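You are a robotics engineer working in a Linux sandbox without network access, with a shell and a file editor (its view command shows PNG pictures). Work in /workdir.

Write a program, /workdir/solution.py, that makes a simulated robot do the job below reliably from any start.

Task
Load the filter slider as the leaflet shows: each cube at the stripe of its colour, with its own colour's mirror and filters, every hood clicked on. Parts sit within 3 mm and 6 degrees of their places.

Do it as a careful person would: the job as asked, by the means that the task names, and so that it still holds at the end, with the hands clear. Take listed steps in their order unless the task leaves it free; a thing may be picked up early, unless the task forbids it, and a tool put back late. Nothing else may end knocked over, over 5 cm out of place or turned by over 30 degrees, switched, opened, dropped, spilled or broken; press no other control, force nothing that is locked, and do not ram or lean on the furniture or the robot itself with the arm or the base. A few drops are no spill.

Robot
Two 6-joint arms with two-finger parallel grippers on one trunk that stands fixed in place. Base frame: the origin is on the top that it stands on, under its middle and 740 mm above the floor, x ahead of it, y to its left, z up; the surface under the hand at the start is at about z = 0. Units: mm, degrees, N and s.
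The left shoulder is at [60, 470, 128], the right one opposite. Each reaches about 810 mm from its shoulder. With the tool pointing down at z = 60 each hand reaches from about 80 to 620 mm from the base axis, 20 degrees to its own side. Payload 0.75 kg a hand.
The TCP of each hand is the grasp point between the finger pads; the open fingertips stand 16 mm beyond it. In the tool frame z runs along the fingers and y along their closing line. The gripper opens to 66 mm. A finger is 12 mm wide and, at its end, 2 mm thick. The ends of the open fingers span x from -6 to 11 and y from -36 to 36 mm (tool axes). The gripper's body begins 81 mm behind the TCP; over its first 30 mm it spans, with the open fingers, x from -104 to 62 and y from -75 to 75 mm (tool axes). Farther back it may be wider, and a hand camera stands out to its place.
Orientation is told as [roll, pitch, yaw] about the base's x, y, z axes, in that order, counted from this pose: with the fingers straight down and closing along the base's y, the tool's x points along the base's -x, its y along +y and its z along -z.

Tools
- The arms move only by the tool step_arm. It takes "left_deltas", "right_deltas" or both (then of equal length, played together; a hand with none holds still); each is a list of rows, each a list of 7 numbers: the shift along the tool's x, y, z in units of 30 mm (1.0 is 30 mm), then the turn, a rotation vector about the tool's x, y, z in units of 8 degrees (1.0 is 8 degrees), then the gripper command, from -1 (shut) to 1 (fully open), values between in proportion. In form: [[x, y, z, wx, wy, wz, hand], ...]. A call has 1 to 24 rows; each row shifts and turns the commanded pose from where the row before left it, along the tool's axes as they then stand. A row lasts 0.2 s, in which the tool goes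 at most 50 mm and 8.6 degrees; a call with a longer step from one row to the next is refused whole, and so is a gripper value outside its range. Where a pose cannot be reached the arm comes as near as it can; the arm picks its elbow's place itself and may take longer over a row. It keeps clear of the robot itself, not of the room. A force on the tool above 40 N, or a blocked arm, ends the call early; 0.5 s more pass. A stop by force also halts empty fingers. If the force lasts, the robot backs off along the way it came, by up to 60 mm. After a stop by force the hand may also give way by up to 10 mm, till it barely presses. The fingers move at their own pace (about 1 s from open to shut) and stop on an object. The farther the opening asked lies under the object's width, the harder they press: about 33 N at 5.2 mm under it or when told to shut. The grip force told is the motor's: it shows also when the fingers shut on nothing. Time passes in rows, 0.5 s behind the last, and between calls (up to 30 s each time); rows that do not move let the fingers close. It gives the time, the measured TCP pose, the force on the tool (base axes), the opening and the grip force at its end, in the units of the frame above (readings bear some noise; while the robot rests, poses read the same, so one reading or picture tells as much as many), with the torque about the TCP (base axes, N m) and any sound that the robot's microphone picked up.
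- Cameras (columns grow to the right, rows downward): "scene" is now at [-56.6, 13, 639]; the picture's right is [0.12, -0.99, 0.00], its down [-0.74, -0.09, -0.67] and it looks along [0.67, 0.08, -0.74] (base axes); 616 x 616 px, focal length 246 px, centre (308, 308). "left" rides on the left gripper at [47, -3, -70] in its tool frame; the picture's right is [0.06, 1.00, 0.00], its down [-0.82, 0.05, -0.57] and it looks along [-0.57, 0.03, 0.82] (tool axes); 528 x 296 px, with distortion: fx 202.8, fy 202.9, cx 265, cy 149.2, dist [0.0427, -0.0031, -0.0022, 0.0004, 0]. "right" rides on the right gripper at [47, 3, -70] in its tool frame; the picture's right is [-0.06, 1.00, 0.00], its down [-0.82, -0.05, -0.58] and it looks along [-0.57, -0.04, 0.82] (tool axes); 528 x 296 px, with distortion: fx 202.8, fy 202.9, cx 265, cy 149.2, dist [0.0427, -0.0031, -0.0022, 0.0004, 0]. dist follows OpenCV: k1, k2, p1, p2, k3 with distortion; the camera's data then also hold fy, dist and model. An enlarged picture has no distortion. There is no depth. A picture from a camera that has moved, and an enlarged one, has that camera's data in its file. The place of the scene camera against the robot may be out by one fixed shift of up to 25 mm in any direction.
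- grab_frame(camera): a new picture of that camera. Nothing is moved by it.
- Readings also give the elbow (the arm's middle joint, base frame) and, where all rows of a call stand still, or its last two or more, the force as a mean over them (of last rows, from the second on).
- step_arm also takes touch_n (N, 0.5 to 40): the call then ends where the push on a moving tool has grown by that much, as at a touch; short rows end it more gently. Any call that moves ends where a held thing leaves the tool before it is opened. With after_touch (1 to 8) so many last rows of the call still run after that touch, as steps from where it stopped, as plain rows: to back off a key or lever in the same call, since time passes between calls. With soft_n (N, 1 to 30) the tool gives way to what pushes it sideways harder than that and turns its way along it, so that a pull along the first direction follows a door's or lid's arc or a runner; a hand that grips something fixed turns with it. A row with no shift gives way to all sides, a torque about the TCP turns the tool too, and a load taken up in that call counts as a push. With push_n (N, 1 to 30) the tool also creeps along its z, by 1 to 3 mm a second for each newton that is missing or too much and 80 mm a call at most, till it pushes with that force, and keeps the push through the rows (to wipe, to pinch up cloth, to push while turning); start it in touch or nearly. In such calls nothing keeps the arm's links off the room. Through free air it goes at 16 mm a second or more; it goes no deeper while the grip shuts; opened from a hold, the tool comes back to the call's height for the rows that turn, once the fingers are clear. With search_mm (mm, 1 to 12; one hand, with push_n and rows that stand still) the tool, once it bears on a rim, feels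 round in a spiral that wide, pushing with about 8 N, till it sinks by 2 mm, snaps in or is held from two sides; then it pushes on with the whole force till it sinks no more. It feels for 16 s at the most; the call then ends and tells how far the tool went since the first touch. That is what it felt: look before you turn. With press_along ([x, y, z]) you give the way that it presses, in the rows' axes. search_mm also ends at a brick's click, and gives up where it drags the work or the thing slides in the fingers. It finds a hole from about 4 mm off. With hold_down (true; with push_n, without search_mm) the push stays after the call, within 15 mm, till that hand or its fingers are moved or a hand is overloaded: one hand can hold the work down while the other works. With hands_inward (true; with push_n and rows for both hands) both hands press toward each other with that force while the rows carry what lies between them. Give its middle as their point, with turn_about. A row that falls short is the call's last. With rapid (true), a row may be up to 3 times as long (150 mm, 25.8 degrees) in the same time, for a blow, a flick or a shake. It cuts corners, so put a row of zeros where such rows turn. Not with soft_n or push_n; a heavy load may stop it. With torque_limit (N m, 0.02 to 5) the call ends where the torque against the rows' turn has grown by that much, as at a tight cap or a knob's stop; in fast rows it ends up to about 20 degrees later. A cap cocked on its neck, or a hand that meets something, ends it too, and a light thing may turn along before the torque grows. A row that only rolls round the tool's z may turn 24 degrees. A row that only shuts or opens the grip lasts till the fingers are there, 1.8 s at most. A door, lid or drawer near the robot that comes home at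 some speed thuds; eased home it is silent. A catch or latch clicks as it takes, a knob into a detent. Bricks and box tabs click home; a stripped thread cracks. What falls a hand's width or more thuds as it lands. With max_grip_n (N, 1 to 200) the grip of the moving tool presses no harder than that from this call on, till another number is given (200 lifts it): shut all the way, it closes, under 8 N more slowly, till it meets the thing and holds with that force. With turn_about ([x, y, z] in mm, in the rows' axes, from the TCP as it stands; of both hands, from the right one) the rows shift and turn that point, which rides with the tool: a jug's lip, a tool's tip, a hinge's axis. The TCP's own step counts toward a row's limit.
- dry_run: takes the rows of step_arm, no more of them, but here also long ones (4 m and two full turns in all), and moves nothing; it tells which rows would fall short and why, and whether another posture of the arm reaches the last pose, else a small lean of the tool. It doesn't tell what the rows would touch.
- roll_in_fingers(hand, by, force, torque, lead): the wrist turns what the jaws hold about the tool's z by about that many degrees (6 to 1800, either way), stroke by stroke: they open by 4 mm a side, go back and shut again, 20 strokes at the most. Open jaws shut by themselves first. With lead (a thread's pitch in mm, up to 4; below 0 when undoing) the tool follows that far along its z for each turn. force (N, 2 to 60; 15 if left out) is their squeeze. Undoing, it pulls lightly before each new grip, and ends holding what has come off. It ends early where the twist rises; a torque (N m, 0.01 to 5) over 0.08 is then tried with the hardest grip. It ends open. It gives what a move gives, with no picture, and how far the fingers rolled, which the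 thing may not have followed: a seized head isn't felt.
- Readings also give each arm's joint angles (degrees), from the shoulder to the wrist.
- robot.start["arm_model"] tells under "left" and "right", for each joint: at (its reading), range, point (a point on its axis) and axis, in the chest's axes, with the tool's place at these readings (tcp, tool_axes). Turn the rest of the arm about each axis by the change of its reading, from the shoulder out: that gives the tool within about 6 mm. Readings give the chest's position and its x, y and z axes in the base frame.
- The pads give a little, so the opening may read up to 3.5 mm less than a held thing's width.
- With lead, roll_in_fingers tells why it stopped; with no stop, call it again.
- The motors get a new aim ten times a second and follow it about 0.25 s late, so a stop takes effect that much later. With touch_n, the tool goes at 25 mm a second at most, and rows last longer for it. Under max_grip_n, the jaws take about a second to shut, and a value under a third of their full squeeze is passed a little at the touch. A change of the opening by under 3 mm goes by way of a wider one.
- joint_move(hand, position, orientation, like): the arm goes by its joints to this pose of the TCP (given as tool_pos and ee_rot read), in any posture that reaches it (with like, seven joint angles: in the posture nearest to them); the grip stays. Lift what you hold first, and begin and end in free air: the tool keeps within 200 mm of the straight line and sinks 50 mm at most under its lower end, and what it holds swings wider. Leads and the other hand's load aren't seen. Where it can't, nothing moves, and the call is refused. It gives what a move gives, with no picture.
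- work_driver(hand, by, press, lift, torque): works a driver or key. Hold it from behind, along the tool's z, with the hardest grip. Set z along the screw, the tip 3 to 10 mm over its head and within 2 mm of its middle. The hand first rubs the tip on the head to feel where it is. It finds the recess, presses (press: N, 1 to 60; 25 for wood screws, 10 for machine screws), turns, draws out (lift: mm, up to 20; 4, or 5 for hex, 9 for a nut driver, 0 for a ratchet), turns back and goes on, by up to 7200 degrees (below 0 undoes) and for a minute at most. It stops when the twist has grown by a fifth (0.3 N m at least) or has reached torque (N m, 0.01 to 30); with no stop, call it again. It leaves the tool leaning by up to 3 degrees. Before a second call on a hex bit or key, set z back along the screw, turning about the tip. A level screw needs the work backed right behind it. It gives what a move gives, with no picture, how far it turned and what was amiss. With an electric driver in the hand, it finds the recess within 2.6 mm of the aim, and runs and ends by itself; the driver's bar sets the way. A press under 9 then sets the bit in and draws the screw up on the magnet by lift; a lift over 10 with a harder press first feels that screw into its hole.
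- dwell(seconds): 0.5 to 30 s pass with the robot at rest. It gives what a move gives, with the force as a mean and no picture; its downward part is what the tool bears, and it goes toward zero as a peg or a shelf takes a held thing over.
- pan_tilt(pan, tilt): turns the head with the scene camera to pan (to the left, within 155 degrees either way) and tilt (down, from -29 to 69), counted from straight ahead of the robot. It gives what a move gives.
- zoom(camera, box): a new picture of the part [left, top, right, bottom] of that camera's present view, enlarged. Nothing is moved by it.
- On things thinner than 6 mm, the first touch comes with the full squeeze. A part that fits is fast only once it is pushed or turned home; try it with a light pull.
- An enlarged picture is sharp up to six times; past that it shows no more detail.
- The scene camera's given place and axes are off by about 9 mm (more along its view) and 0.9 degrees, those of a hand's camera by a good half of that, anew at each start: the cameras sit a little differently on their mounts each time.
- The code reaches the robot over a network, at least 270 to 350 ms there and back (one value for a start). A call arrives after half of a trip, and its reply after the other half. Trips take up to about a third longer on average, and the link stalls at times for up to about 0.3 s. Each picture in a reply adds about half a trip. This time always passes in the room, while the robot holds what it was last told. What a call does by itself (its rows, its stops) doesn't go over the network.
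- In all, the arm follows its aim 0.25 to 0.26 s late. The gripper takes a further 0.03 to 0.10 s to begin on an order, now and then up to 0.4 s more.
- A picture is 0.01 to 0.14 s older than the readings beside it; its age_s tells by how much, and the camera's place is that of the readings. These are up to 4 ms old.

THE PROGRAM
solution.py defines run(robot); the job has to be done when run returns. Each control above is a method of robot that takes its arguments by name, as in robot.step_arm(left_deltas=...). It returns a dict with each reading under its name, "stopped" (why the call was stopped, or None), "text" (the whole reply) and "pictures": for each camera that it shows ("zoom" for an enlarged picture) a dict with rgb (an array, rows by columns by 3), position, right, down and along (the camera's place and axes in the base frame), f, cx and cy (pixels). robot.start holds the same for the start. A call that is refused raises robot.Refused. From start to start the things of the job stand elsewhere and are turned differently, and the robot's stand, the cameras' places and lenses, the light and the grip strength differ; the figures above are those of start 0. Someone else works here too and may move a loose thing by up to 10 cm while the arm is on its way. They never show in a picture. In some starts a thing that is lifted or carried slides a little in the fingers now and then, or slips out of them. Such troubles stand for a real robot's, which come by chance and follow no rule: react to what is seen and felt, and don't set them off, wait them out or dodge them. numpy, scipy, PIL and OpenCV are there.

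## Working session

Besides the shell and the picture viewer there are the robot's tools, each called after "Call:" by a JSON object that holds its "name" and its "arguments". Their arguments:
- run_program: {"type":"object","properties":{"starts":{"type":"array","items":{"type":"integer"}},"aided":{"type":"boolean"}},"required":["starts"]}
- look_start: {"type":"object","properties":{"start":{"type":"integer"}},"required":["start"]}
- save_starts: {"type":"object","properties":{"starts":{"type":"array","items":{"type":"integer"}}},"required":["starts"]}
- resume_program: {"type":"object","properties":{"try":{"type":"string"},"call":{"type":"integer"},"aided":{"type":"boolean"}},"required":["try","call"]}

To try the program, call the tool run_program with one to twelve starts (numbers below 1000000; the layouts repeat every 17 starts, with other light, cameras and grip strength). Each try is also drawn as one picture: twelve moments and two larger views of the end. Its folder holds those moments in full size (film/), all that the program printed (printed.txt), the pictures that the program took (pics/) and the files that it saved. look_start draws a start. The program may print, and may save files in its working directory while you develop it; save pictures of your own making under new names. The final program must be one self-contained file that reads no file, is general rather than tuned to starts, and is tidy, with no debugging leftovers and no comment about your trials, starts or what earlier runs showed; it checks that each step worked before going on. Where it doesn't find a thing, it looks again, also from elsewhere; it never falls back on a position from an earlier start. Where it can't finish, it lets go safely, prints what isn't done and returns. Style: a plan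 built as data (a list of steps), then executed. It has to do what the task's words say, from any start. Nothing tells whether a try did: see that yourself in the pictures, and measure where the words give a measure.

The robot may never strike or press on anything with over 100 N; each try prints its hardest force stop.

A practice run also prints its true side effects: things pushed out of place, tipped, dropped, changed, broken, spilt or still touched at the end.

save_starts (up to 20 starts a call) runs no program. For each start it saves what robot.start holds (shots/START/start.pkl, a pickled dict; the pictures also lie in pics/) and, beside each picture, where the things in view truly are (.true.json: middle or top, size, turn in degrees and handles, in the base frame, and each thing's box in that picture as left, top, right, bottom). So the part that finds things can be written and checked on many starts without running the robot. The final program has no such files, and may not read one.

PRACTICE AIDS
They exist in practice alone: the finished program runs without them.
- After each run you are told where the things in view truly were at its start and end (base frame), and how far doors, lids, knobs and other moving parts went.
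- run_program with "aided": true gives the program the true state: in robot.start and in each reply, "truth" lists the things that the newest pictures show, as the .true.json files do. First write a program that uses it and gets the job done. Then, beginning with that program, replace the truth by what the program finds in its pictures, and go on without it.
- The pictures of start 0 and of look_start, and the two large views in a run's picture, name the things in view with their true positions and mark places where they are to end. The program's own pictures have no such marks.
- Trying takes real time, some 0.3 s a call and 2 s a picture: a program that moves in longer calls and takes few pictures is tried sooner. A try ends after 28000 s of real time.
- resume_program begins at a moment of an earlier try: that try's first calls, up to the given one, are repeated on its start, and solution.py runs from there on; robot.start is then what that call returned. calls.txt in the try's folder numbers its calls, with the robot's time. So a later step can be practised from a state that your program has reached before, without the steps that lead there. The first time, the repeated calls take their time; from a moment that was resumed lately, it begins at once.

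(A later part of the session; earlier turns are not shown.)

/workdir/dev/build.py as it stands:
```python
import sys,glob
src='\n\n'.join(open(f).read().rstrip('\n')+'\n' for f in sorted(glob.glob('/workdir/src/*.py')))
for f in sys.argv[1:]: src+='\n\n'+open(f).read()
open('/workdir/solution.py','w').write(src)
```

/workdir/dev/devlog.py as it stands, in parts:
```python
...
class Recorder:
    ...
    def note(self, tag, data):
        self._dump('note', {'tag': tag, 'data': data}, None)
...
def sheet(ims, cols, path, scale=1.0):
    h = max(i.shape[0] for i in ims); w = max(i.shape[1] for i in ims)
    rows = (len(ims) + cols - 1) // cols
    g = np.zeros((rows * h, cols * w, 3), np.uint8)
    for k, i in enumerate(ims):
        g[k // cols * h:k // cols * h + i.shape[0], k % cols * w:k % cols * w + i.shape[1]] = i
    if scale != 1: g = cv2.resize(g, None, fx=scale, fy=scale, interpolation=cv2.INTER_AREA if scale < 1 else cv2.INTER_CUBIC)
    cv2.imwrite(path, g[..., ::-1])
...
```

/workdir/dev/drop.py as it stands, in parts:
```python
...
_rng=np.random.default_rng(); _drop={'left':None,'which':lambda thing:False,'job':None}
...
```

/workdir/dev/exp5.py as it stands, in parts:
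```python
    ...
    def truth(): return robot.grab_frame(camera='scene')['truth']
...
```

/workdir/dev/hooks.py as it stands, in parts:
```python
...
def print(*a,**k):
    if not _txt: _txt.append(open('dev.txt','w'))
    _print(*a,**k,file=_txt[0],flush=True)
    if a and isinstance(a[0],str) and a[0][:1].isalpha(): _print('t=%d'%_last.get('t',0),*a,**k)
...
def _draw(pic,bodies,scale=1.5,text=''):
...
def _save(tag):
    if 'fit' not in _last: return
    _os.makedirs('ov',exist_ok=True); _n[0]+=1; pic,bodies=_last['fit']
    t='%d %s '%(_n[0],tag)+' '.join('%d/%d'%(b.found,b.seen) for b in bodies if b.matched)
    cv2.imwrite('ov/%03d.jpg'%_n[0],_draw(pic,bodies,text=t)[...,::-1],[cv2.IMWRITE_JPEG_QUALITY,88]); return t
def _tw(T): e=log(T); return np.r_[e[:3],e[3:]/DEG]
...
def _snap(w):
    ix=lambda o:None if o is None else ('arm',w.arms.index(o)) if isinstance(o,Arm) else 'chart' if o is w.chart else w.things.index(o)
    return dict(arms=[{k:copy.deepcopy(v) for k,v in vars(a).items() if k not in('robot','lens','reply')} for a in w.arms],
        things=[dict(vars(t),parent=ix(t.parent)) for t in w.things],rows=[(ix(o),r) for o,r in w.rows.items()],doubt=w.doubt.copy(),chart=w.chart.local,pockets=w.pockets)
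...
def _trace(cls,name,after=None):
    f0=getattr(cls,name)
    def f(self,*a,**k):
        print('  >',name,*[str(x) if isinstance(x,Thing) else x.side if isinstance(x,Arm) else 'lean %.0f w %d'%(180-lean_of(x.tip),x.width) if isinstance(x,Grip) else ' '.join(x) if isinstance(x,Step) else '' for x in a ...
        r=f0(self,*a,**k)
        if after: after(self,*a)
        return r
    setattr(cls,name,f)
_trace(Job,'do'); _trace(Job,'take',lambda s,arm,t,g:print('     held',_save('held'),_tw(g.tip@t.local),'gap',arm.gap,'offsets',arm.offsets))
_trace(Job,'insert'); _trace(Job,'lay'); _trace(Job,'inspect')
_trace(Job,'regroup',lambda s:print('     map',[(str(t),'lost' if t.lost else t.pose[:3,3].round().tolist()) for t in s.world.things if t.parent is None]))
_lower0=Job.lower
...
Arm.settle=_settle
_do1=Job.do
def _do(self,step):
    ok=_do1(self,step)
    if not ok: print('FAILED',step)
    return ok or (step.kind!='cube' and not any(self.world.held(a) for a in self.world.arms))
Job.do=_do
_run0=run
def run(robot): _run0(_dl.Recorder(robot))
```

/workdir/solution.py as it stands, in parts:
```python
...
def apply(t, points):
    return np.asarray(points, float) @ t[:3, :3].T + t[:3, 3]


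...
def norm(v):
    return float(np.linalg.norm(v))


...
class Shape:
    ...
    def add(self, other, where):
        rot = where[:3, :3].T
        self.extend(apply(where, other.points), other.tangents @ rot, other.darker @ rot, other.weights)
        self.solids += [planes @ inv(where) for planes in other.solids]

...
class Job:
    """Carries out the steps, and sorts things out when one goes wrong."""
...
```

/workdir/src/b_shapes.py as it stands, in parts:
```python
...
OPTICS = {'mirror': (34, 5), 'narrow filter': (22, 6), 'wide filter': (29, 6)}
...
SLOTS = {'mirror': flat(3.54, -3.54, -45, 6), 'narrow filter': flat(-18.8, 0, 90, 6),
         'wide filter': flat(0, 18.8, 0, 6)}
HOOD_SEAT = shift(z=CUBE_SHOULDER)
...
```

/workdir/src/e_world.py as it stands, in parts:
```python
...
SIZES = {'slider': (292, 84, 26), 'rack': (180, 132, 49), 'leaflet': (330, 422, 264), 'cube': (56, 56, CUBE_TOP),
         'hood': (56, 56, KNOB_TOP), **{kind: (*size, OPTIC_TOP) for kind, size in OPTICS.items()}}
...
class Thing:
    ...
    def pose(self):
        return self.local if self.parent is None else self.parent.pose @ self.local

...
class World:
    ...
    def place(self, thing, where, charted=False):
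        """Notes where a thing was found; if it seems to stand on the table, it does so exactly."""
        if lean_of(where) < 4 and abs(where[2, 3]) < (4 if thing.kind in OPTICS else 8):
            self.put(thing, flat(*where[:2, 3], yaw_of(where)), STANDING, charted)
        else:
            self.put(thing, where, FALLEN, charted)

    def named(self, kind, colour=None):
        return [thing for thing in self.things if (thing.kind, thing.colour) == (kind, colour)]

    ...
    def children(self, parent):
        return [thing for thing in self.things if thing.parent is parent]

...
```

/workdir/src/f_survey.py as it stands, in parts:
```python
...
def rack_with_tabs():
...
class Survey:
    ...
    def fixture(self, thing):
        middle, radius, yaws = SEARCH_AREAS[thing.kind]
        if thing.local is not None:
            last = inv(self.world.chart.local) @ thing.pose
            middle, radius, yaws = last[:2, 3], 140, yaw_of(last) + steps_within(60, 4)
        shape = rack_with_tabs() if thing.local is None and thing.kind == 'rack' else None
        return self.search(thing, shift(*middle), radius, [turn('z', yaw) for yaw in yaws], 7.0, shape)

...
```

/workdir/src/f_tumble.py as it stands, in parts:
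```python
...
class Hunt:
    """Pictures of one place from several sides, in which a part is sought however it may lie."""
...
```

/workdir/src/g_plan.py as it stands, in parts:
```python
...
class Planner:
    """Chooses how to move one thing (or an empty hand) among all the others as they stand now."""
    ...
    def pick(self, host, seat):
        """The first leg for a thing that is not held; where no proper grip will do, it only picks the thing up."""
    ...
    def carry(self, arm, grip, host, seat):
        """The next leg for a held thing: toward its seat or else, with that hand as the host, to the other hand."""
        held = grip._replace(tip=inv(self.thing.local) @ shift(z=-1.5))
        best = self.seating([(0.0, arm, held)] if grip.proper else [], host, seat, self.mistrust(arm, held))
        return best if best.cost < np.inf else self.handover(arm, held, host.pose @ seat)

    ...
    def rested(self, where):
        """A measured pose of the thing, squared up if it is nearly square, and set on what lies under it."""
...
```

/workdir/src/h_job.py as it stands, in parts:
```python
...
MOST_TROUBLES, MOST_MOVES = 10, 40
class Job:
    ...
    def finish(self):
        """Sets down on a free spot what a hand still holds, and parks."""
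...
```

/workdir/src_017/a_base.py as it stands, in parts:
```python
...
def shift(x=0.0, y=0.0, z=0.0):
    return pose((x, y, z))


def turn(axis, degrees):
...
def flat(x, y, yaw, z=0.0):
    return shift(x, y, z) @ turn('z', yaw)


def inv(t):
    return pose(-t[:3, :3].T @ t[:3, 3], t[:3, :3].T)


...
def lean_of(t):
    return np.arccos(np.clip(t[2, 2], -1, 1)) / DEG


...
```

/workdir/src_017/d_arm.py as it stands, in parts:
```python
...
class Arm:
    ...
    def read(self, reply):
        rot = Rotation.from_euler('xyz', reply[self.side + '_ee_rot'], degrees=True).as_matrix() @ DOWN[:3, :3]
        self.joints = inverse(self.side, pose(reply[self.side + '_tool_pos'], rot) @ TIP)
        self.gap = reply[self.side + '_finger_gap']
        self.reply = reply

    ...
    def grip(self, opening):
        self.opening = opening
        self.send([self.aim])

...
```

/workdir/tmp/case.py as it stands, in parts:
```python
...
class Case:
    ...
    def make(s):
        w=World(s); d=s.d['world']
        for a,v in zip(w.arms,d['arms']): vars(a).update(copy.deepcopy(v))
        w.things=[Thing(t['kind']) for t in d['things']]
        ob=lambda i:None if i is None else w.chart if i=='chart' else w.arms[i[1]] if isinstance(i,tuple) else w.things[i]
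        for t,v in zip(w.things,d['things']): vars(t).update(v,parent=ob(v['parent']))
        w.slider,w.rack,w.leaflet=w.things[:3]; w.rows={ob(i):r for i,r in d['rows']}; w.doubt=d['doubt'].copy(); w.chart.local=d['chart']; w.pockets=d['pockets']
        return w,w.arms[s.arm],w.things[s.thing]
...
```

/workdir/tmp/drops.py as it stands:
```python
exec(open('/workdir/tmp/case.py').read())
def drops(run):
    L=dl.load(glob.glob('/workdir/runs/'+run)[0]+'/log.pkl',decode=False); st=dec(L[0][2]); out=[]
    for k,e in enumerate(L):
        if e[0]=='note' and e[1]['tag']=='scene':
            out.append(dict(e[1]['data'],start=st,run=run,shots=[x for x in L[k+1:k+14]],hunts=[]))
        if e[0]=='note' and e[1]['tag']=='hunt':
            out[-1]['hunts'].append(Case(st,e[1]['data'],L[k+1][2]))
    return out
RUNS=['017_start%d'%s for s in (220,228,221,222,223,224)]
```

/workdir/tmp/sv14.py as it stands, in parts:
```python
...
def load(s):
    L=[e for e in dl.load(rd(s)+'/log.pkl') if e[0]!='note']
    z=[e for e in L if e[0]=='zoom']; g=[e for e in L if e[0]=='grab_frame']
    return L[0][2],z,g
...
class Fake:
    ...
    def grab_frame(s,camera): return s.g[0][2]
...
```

```bash
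cd /workdir; python - <<'E'
def sub(path, old, new, n=1):
    s=open(path).read(); assert s.count(old)==n,(path,old,s.count(old)); open(path,'w').write(s.replace(old,new))
sub('/workdir/src/f_survey.py',"shape = rack_with_tabs() if thing.local is None and thing.kind == 'rack' else None","shape = rack_with_tabs() if thing.kind == 'rack' and not self.world.children(thing) and not self.levelled_before else None")
sub('/workdir/src/f_survey.py',"not self.world.children(thing) and not self.levelled_before","not self.world.pockets")
E
cat > tmp/resc.py <<'E'
exec(open('/workdir/tmp/drops.py').read())
D=pickle.load(open('tmp/dropcases.pkl','rb')); rng=np.random.default_rng(0)
def desc(g): return 'w%d %s dir %s'%(g.width,'P' if g.proper else 'r',g.tip[:3,2].round(1))
for k in eval(sys.argv[1]):
    c=Case(*D[k][0]); w,arm,t=c.make(); tr=c.truth[0]; h=tr['foot_top_z'][1]-tr['foot_top_z'][0]
    for a in w.arms: a.opening=66; a.gap=66
    if t.kind in OPTICS and tr['tilt']==90: R=turn('x',90) if h<8 else turn('y',90)
    else: R=turn('y',tr['tilt'])@turn('z',0 if t.kind!='hood' else 20)
    where=flat(*tr['centre'][:2],rng.uniform(0,360),tr['centre'][2])@R@shift(z=-SIZES[t.kind][2]/2)
    P=Planner(w,t); t0=time.time(); w.place(t,P.rested(where))
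    if t.kind=='cube': host,seat=w.slider,w.pockets[t.colour]
    else: host,seat=w.named('cube',t.colour or 'red')[0],SLOTS.get(t.kind,HOOD_SEAT)
    leg=Planner(w,t).pick(host,seat); s='%d %s tilt %d at %s: '%(k,t,tr['tilt'],t.pose[:3,3].round())
    if leg.cost==np.inf: print(s,'NO WAY'); continue
    s+='%s %s lean %.0f cost %.1f -> %s'%(leg.arm.side,desc(leg.grip),180-lean_of(t.pose@leg.grip.tip),leg.cost,'table' if leg.host is None else leg.host if isinstance(leg.host,Thing) else 'hold')
    arm,g=leg.arm,leg.grip
    for _ in range(3):
        if isinstance(leg.host,Thing) or leg.host is None: break
        t.parent,t.local=arm,inv(g.tip); leg=Planner(w,t).carry(arm,g,host,seat)
        if leg.cost==np.inf: s+=' | STUCK'; break
        if isinstance(leg.host,Arm):
            s+=' | to %s %s cost %.1f leans %.0f %.0f'%(leg.arm.side,desc(leg.grip),leg.cost,180-lean_of(leg.seat@g.tip),180-lean_of(leg.seat@leg.grip.tip)); arm,g=leg.arm,leg.grip
        else: s+=' | %s %.1f'%(leg.host or 'table',leg.cost)
    print(s,'%.0fs'%(time.time()-t0),flush=True)
E
python tmp/resc.py "range(0,45,2)" > tmp/r1.txt 2>&1 & python tmp/resc.py "range(1,45,2)" > tmp/r2.txt 2>&1; wait; cat tmp/r1.txt tmp/r2.txt | sort -n
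```

```text
                                           ~~~~~~~^^^
    c=Case(*D[k][0]); w,arm,t=c.make(); tr=c.truth[0]; h=tr['foot_top_z'][1]-tr['foot_top_z'][0]
  File "/workdir/tmp/resc.py", line 5, in <module>
0 red cube tilt 90 at [ 321. -105.   28.]: right w56 r dir [1.  0.  0.3] lean 15 cost 7.6 -> hold | to left w56 P dir [ 0.  0. -1.] cost 0.4 leans 57 57 | slider 0.0 9s
IndexError: list index out of range
Traceback (most recent call last):
1 green cube tilt 0 at [ 244. -153.    0.]: right w56 P dir [-0.  -0.1 -1. ] lean 8 cost 2.3 -> table 4s
2 green cube tilt 0 at [ 245. -128.    0.]: right w56 P dir [ 0.   0.1 -1. ] lean 8 cost 0.8 -> slider 2s
3 blue cube tilt 0 at [224.  36.  13.]: left w56 P dir [ 0.  0. -1.] lean 0 cost 0.0 -> slider 3s
4 green cube tilt 0 at [ 227. -143.    0.]: right w56 P dir [-0.1  0.  -1. ] lean 8 cost 0.5 -> slider 2s
5 red cube tilt 7 at [214.  50.  16.]: left w56 P dir [ 0.  0. -1.] lean 7 cost 0.2 -> slider 3s
6 green cube tilt 0 at [ 106. -157.   34.]: right w56 P dir [ 0.  0. -1.] lean 0 cost 1.7 -> table 4s
7 red mirror tilt 90 at [395. 462.  20.]: left w34 r dir [-0. -1. -0.] lean 0 cost 8.9 -> hold | to right w5 P dir [ 0.5  0.  -0.8] cost 3.3 leans 50 50 | red cube 3.1 7s
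8 green mirror tilt 90 at [476. 328.   2.]: left w34 r dir [-0.  -1.  -0.3] lean 15 cost 11.1 -> hold | to right w16 P dir [ 0.   0.3 -1. ] cost 4.7 leans 51 51 | table 5.7 8s
9 blue mirror tilt 90 at [363. 271.   3.]: left w16 r dir [-0. -1. -0.] lean 0 cost 12.9 -> hold | to right w5 r dir [0.3 0.  1. ] cost 0.2 leans 50 50 | to left w5 P dir [ 0.5  0.  -0.8] cost 6.0 leans 66 67 | rack 4.8 14s
10 red narrow filter tilt 90 at [472. 394.   3.]:  NO WAY
11 green narrow filter tilt 90 at [286. 116.  48.]: left w22 r dir [-0. -1. -0.] lean 0 cost 8.4 -> hold | to right w6 P dir [-0.3  0.  -1. ] cost 1.4 leans 50 50 | green cube 1.2 9s
12 blue narrow filter tilt 90 at [366. 185.   3.]: left w22 r dir [-0. -1. -0.] lean 0 cost 8.0 -> hold | to right w6 P dir [-0.1  0.  -1. ] cost 0.7 leans 50 50 | blue cube 0.5 5s
13 red wide filter tilt 90 at [292. 119.  60.]: left w6 r dir [1. 0. 0.] lean 0 cost 7.2 -> hold | to right w16 P dir [-0.  -0.5 -0.8] cost 4.0 leans 50 50 | red cube 3.1 5s
14 green wide filter tilt 0 at [328. 224.   0.]: left w6 P dir [-0.  0. -1.] lean 0 cost 0.5 -> green cube 1s
15 blue wide filter tilt 0 at [316.  53.  44.]: left w6 P dir [-0.  0. -1.] lean 0 cost 0.5 -> blue cube 1s
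16 hood tilt 0 at [369. -88.   0.]: right w56 P dir [-0. -0. -1.] lean 0 cost 1.7 -> table 2s
17 red mirror tilt 90 at [ 35. 192.  17.]: left w5 r dir [1. 0. 0.] lean 0 cost 7.2 -> hold | to right w16 P dir [-0.  -0.4 -0.9] cost 2.7 leans 50 50 | red cube 1.7 8s
18 green mirror tilt 0 at [262. 253.  17.]: left w5 P dir [-0.  0. -1.] lean 0 cost 0.9 -> green cube 2s
19 blue mirror tilt 0 at [185. 271.  17.]: left w5 P dir [-0.  0. -1.] lean 0 cost 0.8 -> blue cube 1s
20 red narrow filter tilt 90 at [202. 140.  26.]:  NO WAY
21 blue narrow filter tilt 67 at [259. 202.  10.]: left w6 r dir [ 1.   0.  -0.3] lean 8 cost 7.4 -> hold | to right w6 P dir [-0.5  0.  -0.8] cost 3.6 leans 57 57 | blue cube 3.0 4s
22 red wide filter tilt 90 at [196. 223.   3.]: left w29 r dir [-0.  -1.  -0.3] lean 15 cost 9.9 -> hold | to right w16 P dir [ 0.   0.4 -0.9] cost 4.9 leans 54 54 | table 6.5 6s
23 green wide filter tilt 90 at [208. 405.  21.]: left w29 r dir [-0.  -1.  -0.3] lean 15 cost 10.6 -> hold | to right w16 P dir [ 0.   0.4 -0.9] cost 4.9 leans 54 54 | table 6.5 6s
24 blue wide filter tilt 53 at [276. 137.  46.]: left w6 P dir [ 0.4  0.  -0.9] lean 29 cost 4.3 -> blue cube 1s
25 hood tilt 149 at [154.  18.  39.]: left w56 r dir [0.7 0.  0.7] lean 18 cost 8.5 -> hold | to right w56 P dir [-0.  -0.3 -1. ] cost 3.7 leans 66 66 | red cube 0.9 3s
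26 red mirror tilt 0 at [192. 125.   0.]: left w5 P dir [-0.  0. -1.] lean 0 cost 0.5 -> red cube 2s
27 green mirror tilt 90 at [252. 165.  17.]: left w5 r dir [1. 0. 0.] lean 0 cost 7.2 -> hold | to right w5 P dir [-0.  0. -1.] cost 0.5 leans 50 50 | green cube 0.3 6s
28 blue mirror tilt 90 at [243. 261.  20.]: left w44 r dir [-0. -1.  0.] lean 0 cost 13.1 -> hold | to right w34 r dir [0.  0.3 1. ] cost 0.4 leans 57 57 | to left w16 P dir [ 0.   0.5 -0.8] cost 6.6 leans 66 66 | blue cube 4.1 8s
30 green narrow filter tilt 70 at [275. -14.  55.]: left w6 P dir [ 0.5  0.  -0.8] lean 38 cost 6.8 -> green cube 1s
32 red wide filter tilt 0 at [206. 168.   0.]: left w6 P dir [ 0.  0. -1.] lean 0 cost 0.5 -> red cube 1s
34 blue wide filter tilt 90 at [249.  45.   3.]: left w29 r dir [-0. -1. -0.] lean 0 cost 8.4 -> hold | to right w6 P dir [-0.  0. -1.] cost 0.5 leans 50 50 | blue cube 0.2 6s
36 red mirror tilt 90 at [281. 308.  21.]: left w34 r dir [-0. -1. -0.] lean 0 cost 8.8 -> hold | to right w5 P dir [-0.  0. -1.] cost 0.5 leans 50 50 | red cube 0.2 14s
38 blue mirror tilt 90 at [164. 173.   3.]: left w34 r dir [-0. -1. -0.] lean 0 cost 8.1 -> hold | to right w5 P dir [-0.1  0.  -1. ] cost 0.8 leans 50 50 | blue cube 0.5 11s
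40 green narrow filter tilt 0 at [235. 204.   0.]: left w6 P dir [ 0.  0. -1.] lean 0 cost 0.5 -> green cube 1s
42 red wide filter tilt 0 at [276. -34.  15.]: right w6 P dir [ 0.  0. -1.] lean 0 cost 0.9 -> red cube 1s
44 hood tilt 9 at [ 312. -128.    5.]: right w56 P dir [-0.  0. -1.] lean 9 cost 0.2 -> red cube 1s
```

```bash
cd /workdir; python - <<'E'
def sub(path, old, new, n=1):
    s=open(path).read(); assert s.count(old)==n,(path,old,s.count(old)); open(path,'w').write(s.replace(old,new))
sub('src/e_world.py',"(4 if thing.kind in OPTICS else 8)","(2 if thing.kind in OPTICS else 8)")
p='dev/hooks.py'
sub(p,"_trace(Job,'regroup',lambda s:","_trace(Job,'regroup',lambda s,st:")
sub(p,"_trace(Job,'insert');","_trace(Job,'hand_over',lambda s,g,arm,t,gr,w:print('     held',_save('held'),_tw(gr.tip@t.local),'gap',arm.gap,'offsets',arm.offsets)); _trace(Job,'hunt',lambda s,t:print('     FOUND',t,t.pose[:3,3],'up',t.pose[2,:3])); _trace(Job,'press_again'); _trace(Job,'insert');")
sub(p,"'lean %.0f w %d'%(180-lean_of(x.tip),x.width)","'%s%s w %d'%('P' if x.proper else 'R',np.r_[x.tip[:3,3],x.tip[:3,2]].round(1),x.width)")
sub(p,"""    if not ok: print('FAILED',step)
""","""    if not ok:
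        print('FAILED',step); self.finish()
        for t in [t for t in self.world.things if t.lost]:
            t.lost=False; t.parent=self.world.leaflet; t.local=shift(100); t.home=t.home if t.kind in OPTICS else None
""")
sub(p,"_do1=Job.do","""_look0=Hunt.look
def _look(self):
    w=self.world; w.robot.note('look',dict(world=_snap(w),arm=w.arms.index(self.arm),thing=w.things.index(self.thing),spot=self.middle[:2],k=len(self.views))); _look0(self)
Hunt.look=_look
_best0=Hunt.best
def _best(self):
    import time; t0=time.process_time(); b=_best0(self); tr=self.arm.robot.grab_frame(camera=self.arm.side).get('truth',[]); mid=apply(b.pose,(0,0,SIZES[self.thing.kind][2]/2))
    tr=[(u['centre'],u['tilt']) for u in tr if self.thing.kind in u['name'] and norm(u['centre'][:2]-self.middle[:2])<60]
    self.world.robot.note('best',dict(truth=tr,pose=b.pose))
    ims=[_draw(p,[b],1,'%s %d/%d'%(self.thing,b.found,b.seen)) for p,_,_ in self.views]; _n[0]+=1; _os.makedirs('ov',exist_ok=True); _dl.sheet(ims,3,'ov/%03d.jpg'%_n[0])
    print('     HUNT',_n[0],self.middle[:2],len(self.views),'views %d/%d=%.2f'%(b.found,b.seen,b.share),mid,'tilt %.0f'%lean_of(b.pose),'truth',tr,'%.0fs'%(time.process_time()-t0)); return b
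Hunt.best=_best
_do1=Job.do""")
sub(p,"def run(robot): _run0(_dl.Recorder(robot))","_Robot=_dl.Recorder\ndef run(robot): _run0(_Robot(robot))")
E
cat > dev/exp6.py <<'E'
# normal job with a faked slip-out at the first take of about half of the parts
_Robot=_Dropper; _had=set(); MOST_TROUBLES=4
def _which(t):
    first=id(t) not in _had; _had.add(id(t)); return first and _rng.random()<(0.45 if t.kind in OPTICS else 0.5)
_drop['which']=_which
E
python dev/build.py dev/hooks.py dev/drop.py dev/exp6.py; python -c "
import ast;ast.parse(open('solution.py').read())"; python tmp/sv2.py 100 101 102 103 104 105 106 107 108 > tmp/r1.txt 2>&1 & python tmp/sv2.py 109 110 111 112 113 114 115 116 > tmp/r2.txt 2>&1; wait; cat tmp/r1.txt tmp/r2.txt
```

```text
100 32s off [-19.6  -0.3  -0.2] dev [4.4 2.  1. ] shares [10  9 10 10 10 10 10 10 10] leaf [504.  34.] gnbmrwrmbwbngwrngm
101 33s off [ -6.1 -22.3   0.1] dev [2.8 1.1 0.8] shares [10  8 10 10 10  9 10 10 10] leaf [464.  65.] gnbmrwrmbwbngwrngm
102 41s off [-16.1  -6.   -0.8] dev [2.6 1.1 1.1] shares [10  9 10 10  9 10 10 10  6] leaf [521. 175.] gnbmrwrmbwbngwrngm
103 35s off [ 1.1 -9.   0.5] dev [3.8 1.  0.5] shares [10  9 10  9 10 10 10 10 10] leaf [437. 149.] gnbmrwrmbwbngwrngm
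104 31s off [ 6.6 16.7 -0.1] dev [2.8 0.9 0.6] shares [10  8 10 10 10 10 10 10 10] leaf [430. -38.] gnbmrwrmbwbngwrngm
105 31s off [3.1 3.  0.9] dev [10.5  3.6  0.6] shares [10 10 10 10  9 10 10 10 10] leaf [493.  -4.] gnbmrwrmbwbngwrngm
106 31s off [-8.2  6.9 -0.7] dev [2.2 1.8 0.7] shares [10  9 10  9 10  9 10 10 10] leaf [457. 152.] gnbmrwrmbwbngwrngm
107 30s off [ -7.2 -10.1  -0.9] dev [11.2  4.8  0.7] shares [10  8 10 10 10 10 10 10 10] leaf [575.  51.] gnbmrwrmbwbngwrngm
108 25s off [-24.5   1.7   1.5] dev [11.8  3.4  0.8] shares [10  8 10  9 10 10 10 10 10] leaf [341. 274.] gnbmrwrmbwbngwrngm
447 MB
109 32s off [ -6.4 -10.   -0. ] dev [1.6 1.1 0.7] shares [10  9 10  9  9  9 10 10 10] leaf [417. 189.] gnbmrwrmbwbngwrngm
110 33s off [-18.2 -11.9  -0.6] dev [4.8 1.3 0.6] shares [10  8 10 10  9 10 10  9  9] leaf [574. -54.] gnbmrwrmbwbngwrngm
111 33s off [ 1.9 -0.1  0.2] dev [5.1 1.  0.7] shares [10  8 10  9 10  9 10 10 10] leaf [497.  71.] gnbmrwrmbwbngwrngm
112 30s off [-17.8  12.1   0.9] dev [12.   2.3  0.4] shares [10  8 10  9 10  9  9 10  9] leaf [448.   8.] gnbmrwrmbwbngwrngm
113 29s off [-5.1 -3.5 -0.8] dev [5.4 2.5 0.7] shares [10  8 10 10 10  8 10 10 10] leaf [377. 115.] gnbmrwrmbwbngwrngm
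114 29s off [ 4.6 -4.5  0.1] dev [2.6 0.6 0.8] shares [10  9 10  9 10 10 10 10 10] leaf [585.  26.] gnbmrwrmbwbngwrngm
115 37s off [ 0.2 -3.1  0.7] dev [4.  1.8 0.8] shares [10  9 10  9 10  9 10 10 10] leaf [574.  67.] gnbmrwrmbwbngwrngm
116 36s off [-1.7 -1.9 -0.1] dev [2.9 1.8 0.5] shares [10  9 10  9 10  9 10 10  9] leaf [508.   1.] gnbmrwrmbwbngwrngm
454 MB
```

Call:
{"name": "run_program", "arguments": {"starts": [230,231], "aided": true}}

```text
start 230: the program ran to its end; ended at 2248 s after 1050 calls; force stops 0; side effects: none; picture: runs/018_start230/film.png
truly, at the start (base frame, mm): filter slider middle [305.0, 80.0, 13.0], turned -1.0 degrees; filter cube middle [315.0, -271.0, 18.0], turned -15.0 degrees; mirror middle [171.0, 313.0, 27.0], turned -97.0 degrees; narrow filter middle [211.0, 247.0, 27.0], turned -97.0 degrees; wide filter middle [219.0, 306.0, 27.0], turned -97.0 degrees; filter cube middle [329.0, -449.0, 18.0], turned 33.0 degrees; mirror middle [259.0, 241.0, 27.0], turned -97.0 degrees; narrow filter middle [178.0, 372.0, 27.0], turned -97.0 degrees; wide filter middle [274.0, 360.0, 27.0], turned -97.0 degrees; filter cube middle [402.0, -33.0, 18.0], turned -157.0 degrees; mirror middle [226.0, 366.0, 27.0], turned -97.0 degrees; narrow filter middle [266.0, 300.0, 27.0], turned -97.0 degrees; wide filter middle [163.0, 253.0, 27.0], turned -97.0 degrees; light hood middle [299.0, -63.0, 19.0], turned 8.0 degrees; light hood middle [458.0, -207.0, 19.0], turned 55.0 degrees; light hood middle [497.0, -348.0, 19.0], turned -114.0 degrees
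truly, at the end (base frame, mm): filter slider middle [306.0, 80.0, 13.0], turned -1.0 degrees; filter cube middle [215.0, 87.0, 27.0], turned 0.0 degrees; mirror middle [219.0, 83.0, 37.0], turned -45.0 degrees; narrow filter middle [196.0, 87.0, 37.0], turned -91.0 degrees; wide filter middle [215.0, 106.0, 37.0], turned 0.0 degrees; filter cube middle [293.0, 86.0, 27.0], turned -1.0 degrees; mirror middle [297.0, 83.0, 37.0], turned -46.0 degrees; narrow filter middle [274.0, 86.0, 37.0], turned 89.0 degrees; wide filter middle [293.0, 105.0, 37.0], turned 180.0 degrees; filter cube middle [371.0, 86.0, 27.0], turned 0.0 degrees; mirror middle [375.0, 82.0, 37.0], turned -45.0 degrees; wide filter middle [371.0, 104.0, 37.0], turned 180.0 degrees; light hood middle [371.0, 86.0, 58.0], turned 89.0 degrees; light hood middle [293.0, 86.0, 58.0], turned -1.0 degrees; light hood middle [215.0, 87.0, 58.0], turned 180.0 degrees; optics holder middle [218.0, 307.0, 9.0], turned -97.0 degrees
t=215 blue cube: the blue cube does not show where it was expected
t=496 DROP planned for red narrow filter after 395
t=506 red narrow filter: the left arm was stopped: FAKE: the held thing left the tool
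t=739 DROP planned for blue narrow filter after 27
t=744 blue narrow filter: the left arm was stopped: FAKE: the held thing left the tool
t=873 blue narrow filter: the blue narrow filter does not show where it was expected
t=999 DROP planned for red wide filter after 179
t=1005 red wide filter: the left arm was stopped: FAKE: the held thing left the tool
t=1255 DROP planned for green wide filter after 393
t=1267 green wide filter: the left arm was stopped: FAKE: the held thing left the tool
t=1312 green wide filter: the green wide filter does not show in its seat
t=1669 DROP planned for hood after 215
t=1676 red hood: the left arm was stopped: FAKE: the held thing left the tool
t=1739 red hood: the hood does not show in its seat
t=2085 DROP planned for hood after 92
t=2091 blue hood: the right arm was stopped: FAKE: the held thing left the tool
t=2248 The slider is loaded.

start 231: the program ran to its end; ended at 3325 s after 1478 calls; force stops 0; side effects: none; picture: runs/018_start231/film.png
truly, at the start (base frame, mm): filter slider middle [313.0, -6.0, 13.0], turned 84.0 degrees; filter cube middle [285.0, -294.0, 18.0], turned 15.0 degrees; mirror middle [261.0, 285.0, 27.0], turned -66.0 degrees; narrow filter middle [329.0, 250.0, 27.0], turned -66.0 degrees; wide filter middle [305.0, 305.0, 27.0], turned -66.0 degrees; filter cube middle [283.0, -406.0, 18.0], turned 70.0 degrees; mirror middle [373.0, 269.0, 27.0], turned -66.0 degrees; narrow filter middle [237.0, 340.0, 27.0], turned -66.0 degrees; wide filter middle [324.0, 379.0, 27.0], turned -66.0 degrees; filter cube middle [201.0, -84.0, 18.0], turned -162.0 degrees; mirror middle [281.0, 360.0, 27.0], turned -66.0 degrees; narrow filter middle [349.0, 324.0, 27.0], turned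 -66.0 degrees; wide filter middle [285.0, 230.0, 27.0], turned -66.0 degrees; light hood middle [292.0, -200.0, 19.0], turned 69.0 degrees; light hood middle [420.0, -330.0, 19.0], turned 53.0 degrees; light hood middle [409.0, -482.0, 19.0], turned 129.0 degrees
truly, at the end (base frame, mm): filter slider middle [313.0, -6.0, 13.0], turned 84.0 degrees; filter cube middle [306.0, -19.0, 27.0], turned 85.0 degrees; mirror middle [310.0, -15.0, 37.0], turned -140.0 degrees; narrow filter middle [305.0, -38.0, 37.0], turned -5.0 degrees; filter cube middle [314.0, 59.0, 27.0], turned 85.0 degrees; narrow filter middle [312.0, 40.0, 37.0], turned 176.0 degrees; wide filter middle [295.0, 61.0, 37.0], turned 85.0 degrees; filter cube middle [299.0, -96.0, 27.0], turned 84.0 degrees; light hood middle [299.0, -96.0, 58.0], turned 84.0 degrees; light hood middle [314.0, 59.0, 58.0], turned 85.0 degrees; light hood middle [306.0, -19.0, 58.0], turned 175.0 degrees; optics holder middle [305.0, 305.0, 9.0], turned -66.0 degrees
t=117 DROP planned for red cube after 298
t=129 red cube: the right arm was stopped: FAKE: the held thing left the tool
t=173 red cube: the red cube does not show in its seat
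t=408 DROP planned for green cube after 392
t=419 green cube: the right arm was stopped: FAKE: the held thing left the tool
t=646 green cube: the left arm was stopped: stopped in row 10 (left hand): the held thing left the tool; the commanded pose is now the measured one
t=821 DROP planned for blue cube after 306
t=831 blue cube: the right arm was stopped: FAKE: the held thing left the tool
t=1055 DROP planned for green mirror after 361
t=1066 green mirror: the left arm was stopped: FAKE: the held thing left the tool
t=1110 green mirror: the green mirror does not show in its seat
t=1334 DROP planned for blue mirror after 374
t=1346 blue mirror: the left arm was stopped: FAKE: the held thing left the tool
t=1503 blue mirror: the blue mirror does not show where it was expected
t=1530 blue mirror: the left arm was stopped: stopped in row 10 (left hand): the held thing left the tool; the commanded pose is now the measured one
t=1823 blue mirror: the blue mirror does not show in its seat
t=2131 DROP planned for green narrow filter after 279
t=2139 green narrow filter: the left arm was stopped: FAKE: the held thing left the tool
t=2345 DROP planned for blue narrow filter after 103
t=2352 blue narrow filter: the left arm was stopped: FAKE: the held thing left the tool
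t=2579 DROP planned for red wide filter after 229
t=2587 red wide filter: the left arm was stopped: FAKE: the held thing left the tool
t=2757 DROP planned for green wide filter after 420
t=2771 green wide filter: the left arm was stopped: FAKE: the held thing left the tool
t=2992 DROP planned for hood after 49
t=2999 red hood: the right arm was stopped: FAKE: the held thing left the tool
t=3155 DROP planned for hood after 393
t=3164 green hood: the right arm was stopped: FAKE: the held thing left the tool
t=3324 The slider is loaded.
```

```bash
cd /workdir; cat > tmp/brief.sh <<'E'
grep -hE "HUNT|FOUND|> (take|hand_over|lay|hunt|press)|held [0-9]|^[a-zA-Z]" runs/$1/dev.txt | sed -E 's/ +/ /g; s/offsets.*//' | cut -c1-${2:-190}
E
sh tmp/brief.sh 018_start230 | awk '/DROP/{p=1} p' | head -80
```

```text
DROP planned for red narrow filter after 395
red narrow filter: the left arm was stopped: FAKE: the held thing left the tool
 > hunt red narrow filter t=514
 HUNT 74 [351.96 127.79] 5 views 938/1283=0.73 [331.16 114.31 35.3 ] tilt 0 truth [([333.0, 112.0, 37.0], 0)] 53s
 FOUND red narrow filter [331.15 114.33 12.8 ] up [0. 0. 1.]
 > take left red narrow filter P[ 0. 0. 33. -0. -0. -1.] w 16 t=555
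 held 79 held 160/170 [ 0.32 0.01 0.46 0.1 -1.14 -0.01] gap 15.2 
 > take left green narrow filter P[ 0. 0. 33.7 -0. -0.1 -1. ] w 16 t=644
 held 88 held 113/120 [-0.24 -0.58 -0.41 -0.25 -0.35 -0.26] gap 15.2 
 > take left blue narrow filter P[ 0. 0. 32.7 -0. 0. -1. ] w 6 t=712
 held 97 held 156/160 [-0.06 -0.01 0.83 0.02 -0.32 0.03] gap 5.4 
DROP planned for blue narrow filter after 27
blue narrow filter: the left arm was stopped: FAKE: the held thing left the tool
 > hunt blue narrow filter t=752
 HUNT 98 [217.08 275.79] 5 views 948/1110=0.85 [206.9 280.3 18.81] tilt 90 truth [([212.0, 279.0, 20.0], 90)] 13s
 FOUND blue narrow filter [186.38 272.38 21.07] up [ 0. 1. -0.]
 > take left blue narrow filter R[-0. -1. 13. -0. -1. -0.] w 22 t=794
 held 103 held 163/190 [ 0.15 0.57 0.53 0.15 -0.28 0.16] gap 21.0 
 > hand_over left right blue narrow filter P[ 0. 0. 33.4 0.1 0. -1. ] w 6 t=840
blue narrow filter: the blue narrow filter does not show where it was expected
 > hand_over left right blue narrow filter P[ 0. 0. 33.4 0.1 0. -1. ] w 6 t=881
 held 110 held 119/134 [ 0.81 -0.15 0.64 -0.15 0.14 0.24] gap 5.2 
 > take left red wide filter P[ 0. 0. 32.7 0. 0. -1. ] w 6 t=967
 held 119 held 146/155 [-0.36 0.19 0.04 0.36 -0.09 -0.38] gap 5.2 
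DROP planned for red wide filter after 179
red wide filter: the left arm was stopped: FAKE: the held thing left the tool
 > hunt red wide filter t=1012
 HUNT 120 [217.58 194.62] 5 views 1222/1501=0.81 [208.24 186.73 2.23] tilt 91 truth [([213.0, 187.0, 3.0], 90)] 13s
 FOUND red wide filter [221.06 168.85 3.25] up [ 0. 1. -0.]
 > take left red wide filter R[-0. -2. 13. -0. -1. -0.] w 29 t=1054
 held 125 held 222/232 [-0.08 0.42 0.14 0.57 0.06 -0.2 ] gap 28.2 
 > hand_over left right red wide filter P[ 0. 0. 35.3 -0.5 0. -0.8] w 6 t=1097
 held 130 held 139/140 [ 0.77 0.1 0.7 -0.08 0.46 0.26] gap 4.8 
 > lay right red wide filter t=1149
 > take left red wide filter P[ 0. 0. 32.7 -0. 0. -1. ] w 6 t=1165
 held 135 held 129/132 [-0.3 -0.07 -0.14 -0.13 -0.32 -0.09] gap 4.8 
 > take left green wide filter P[ 0. 0. 32.7 0. 0. -1. ] w 6 t=1236
 held 144 held 164/171 [-1.05 0.13 0.95 0.18 -0.16 -0.26] gap 5.2 
DROP planned for green wide filter after 393
green wide filter: the left arm was stopped: FAKE: the held thing left the tool
green wide filter: the green wide filter does not show in its seat
 > hunt green wide filter t=1322
 HUNT 149 [265.36 177.14] 5 views 1229/1512=0.81 [267.25 195.03 0.71] tilt 91 truth [([271.0, 192.0, 3.0], 90)] 14s
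 FOUND green wide filter [246.44 187.89 2.73] up [ 0. 1. -0.]
 > take left green wide filter R[-0. -2. 22. -0. -1. 0.] w 44 t=1364
 held 154 held 235/256 [ 0.59 -0.47 -0.06 0.82 -0.19 -0.49] gap 42.8 
 > hand_over left right green wide filter R[ 0. 1.3 17.8 0. 0.3 1. ] w 29 t=1407
 held 159 held 191/214 [-0.05 0.37 -0.93 -0.36 -0.1 0.01] gap 27.8 
 > hand_over right left green wide filter P[ 0. 0. 35.6 0. 0.5 -0.8] w 16 t=1448
 held 164 held 198/202 [-0.24 -0.33 -0.13 0.19 0.26 -0.21] gap 15.1 
 > lay left green wide filter t=1491
 > take left green wide filter P[ 0. 0. 32.7 -0. 0. -1. ] w 6 t=1514
 held 169 held 144/153 [ 0.26 0.02 -0.34 -0.18 -0.12 -0.19] gap 5.1 
 > take left blue wide filter P[ 0. 0. 32.7 0. 0. -1. ] w 6 t=1593
 held 178 held 158/167 [ 0.15 0.04 0.86 -0.02 -0.25 -0.12] gap 5.2 
 > take left hood P[ 0. 0. 7.2 -0. -0.1 -1. ] w 56 t=1648
 held 187 held 207/214 [ 0.09 1.19 0.17 -1.19 0.01 0.11] gap 55.2 
DROP planned for hood after 215
red hood: the left arm was stopped: FAKE: the held thing left the tool
red hood: the hood does not show in its seat
 > hunt hood t=1749
 HUNT 191 [375.29 76.55] 5 views 625/988=0.63 [352. 66.99 52.02] tilt 37 truth [([353.0, 68.0, 54.0], 38)] 47s
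 FOUND hood [360.12 74.55 37.21] up [-0.46 0.39 0.8 ]
 > take left hood P[ 0. 0. 7.2 0. 0.1 -1. ] w 56 t=1810
 held 195 held 208/214 [-0.2 1.61 0.44 2.53 0.62 0.95] gap 55.4 
 > take right hood P[ 0. 0. 6.5 0. 0. -1. ] w 56 t=1933
 held 209 held 202/214 [ 0.05 -0.61 0.17 0.49 0.2 -0.08] gap 55.2 
 > lay right hood t=1965
 > take left hood P[ 0. 0. 6.5 0. 0. -1. ] w 56 t=1984
 held 213 held 198/214 [0.44 0.09 1.28 0.05 0.16 0.05] gap 55.0 
 > take right hood P[ 0. 0. 7.2 0. 0.1 -1. ] w 56 t=2052
 held 224 held 207/214 [0.07 0.84 0.48 0.91 0.06 0.33] gap 55.2 
DROP planned for hood after 92
blue hood: the right arm was stopped: FAKE: the held thing left the tool
 > hunt hood t=2102
 HUNT 225 [ 480.95 -329.26] 5 views 1122/1218=0.92 [ 476.01 -323.83 15.1 ] tilt 2 truth [([481.0, -331.0, 19.0], 0)] 6s
 FOUND hood [ 475.89 -323.73 0. ] up [0. 0. 1.]
 > take right hood P[ 0. 0. 7.2 0. 0.1 -1. ] w 56 t=2147
 held 229 held 206/214 [ 0.03 0.34 -1.13 0.47 0.22 0.25] gap 55.4 
The slider is loaded.
```

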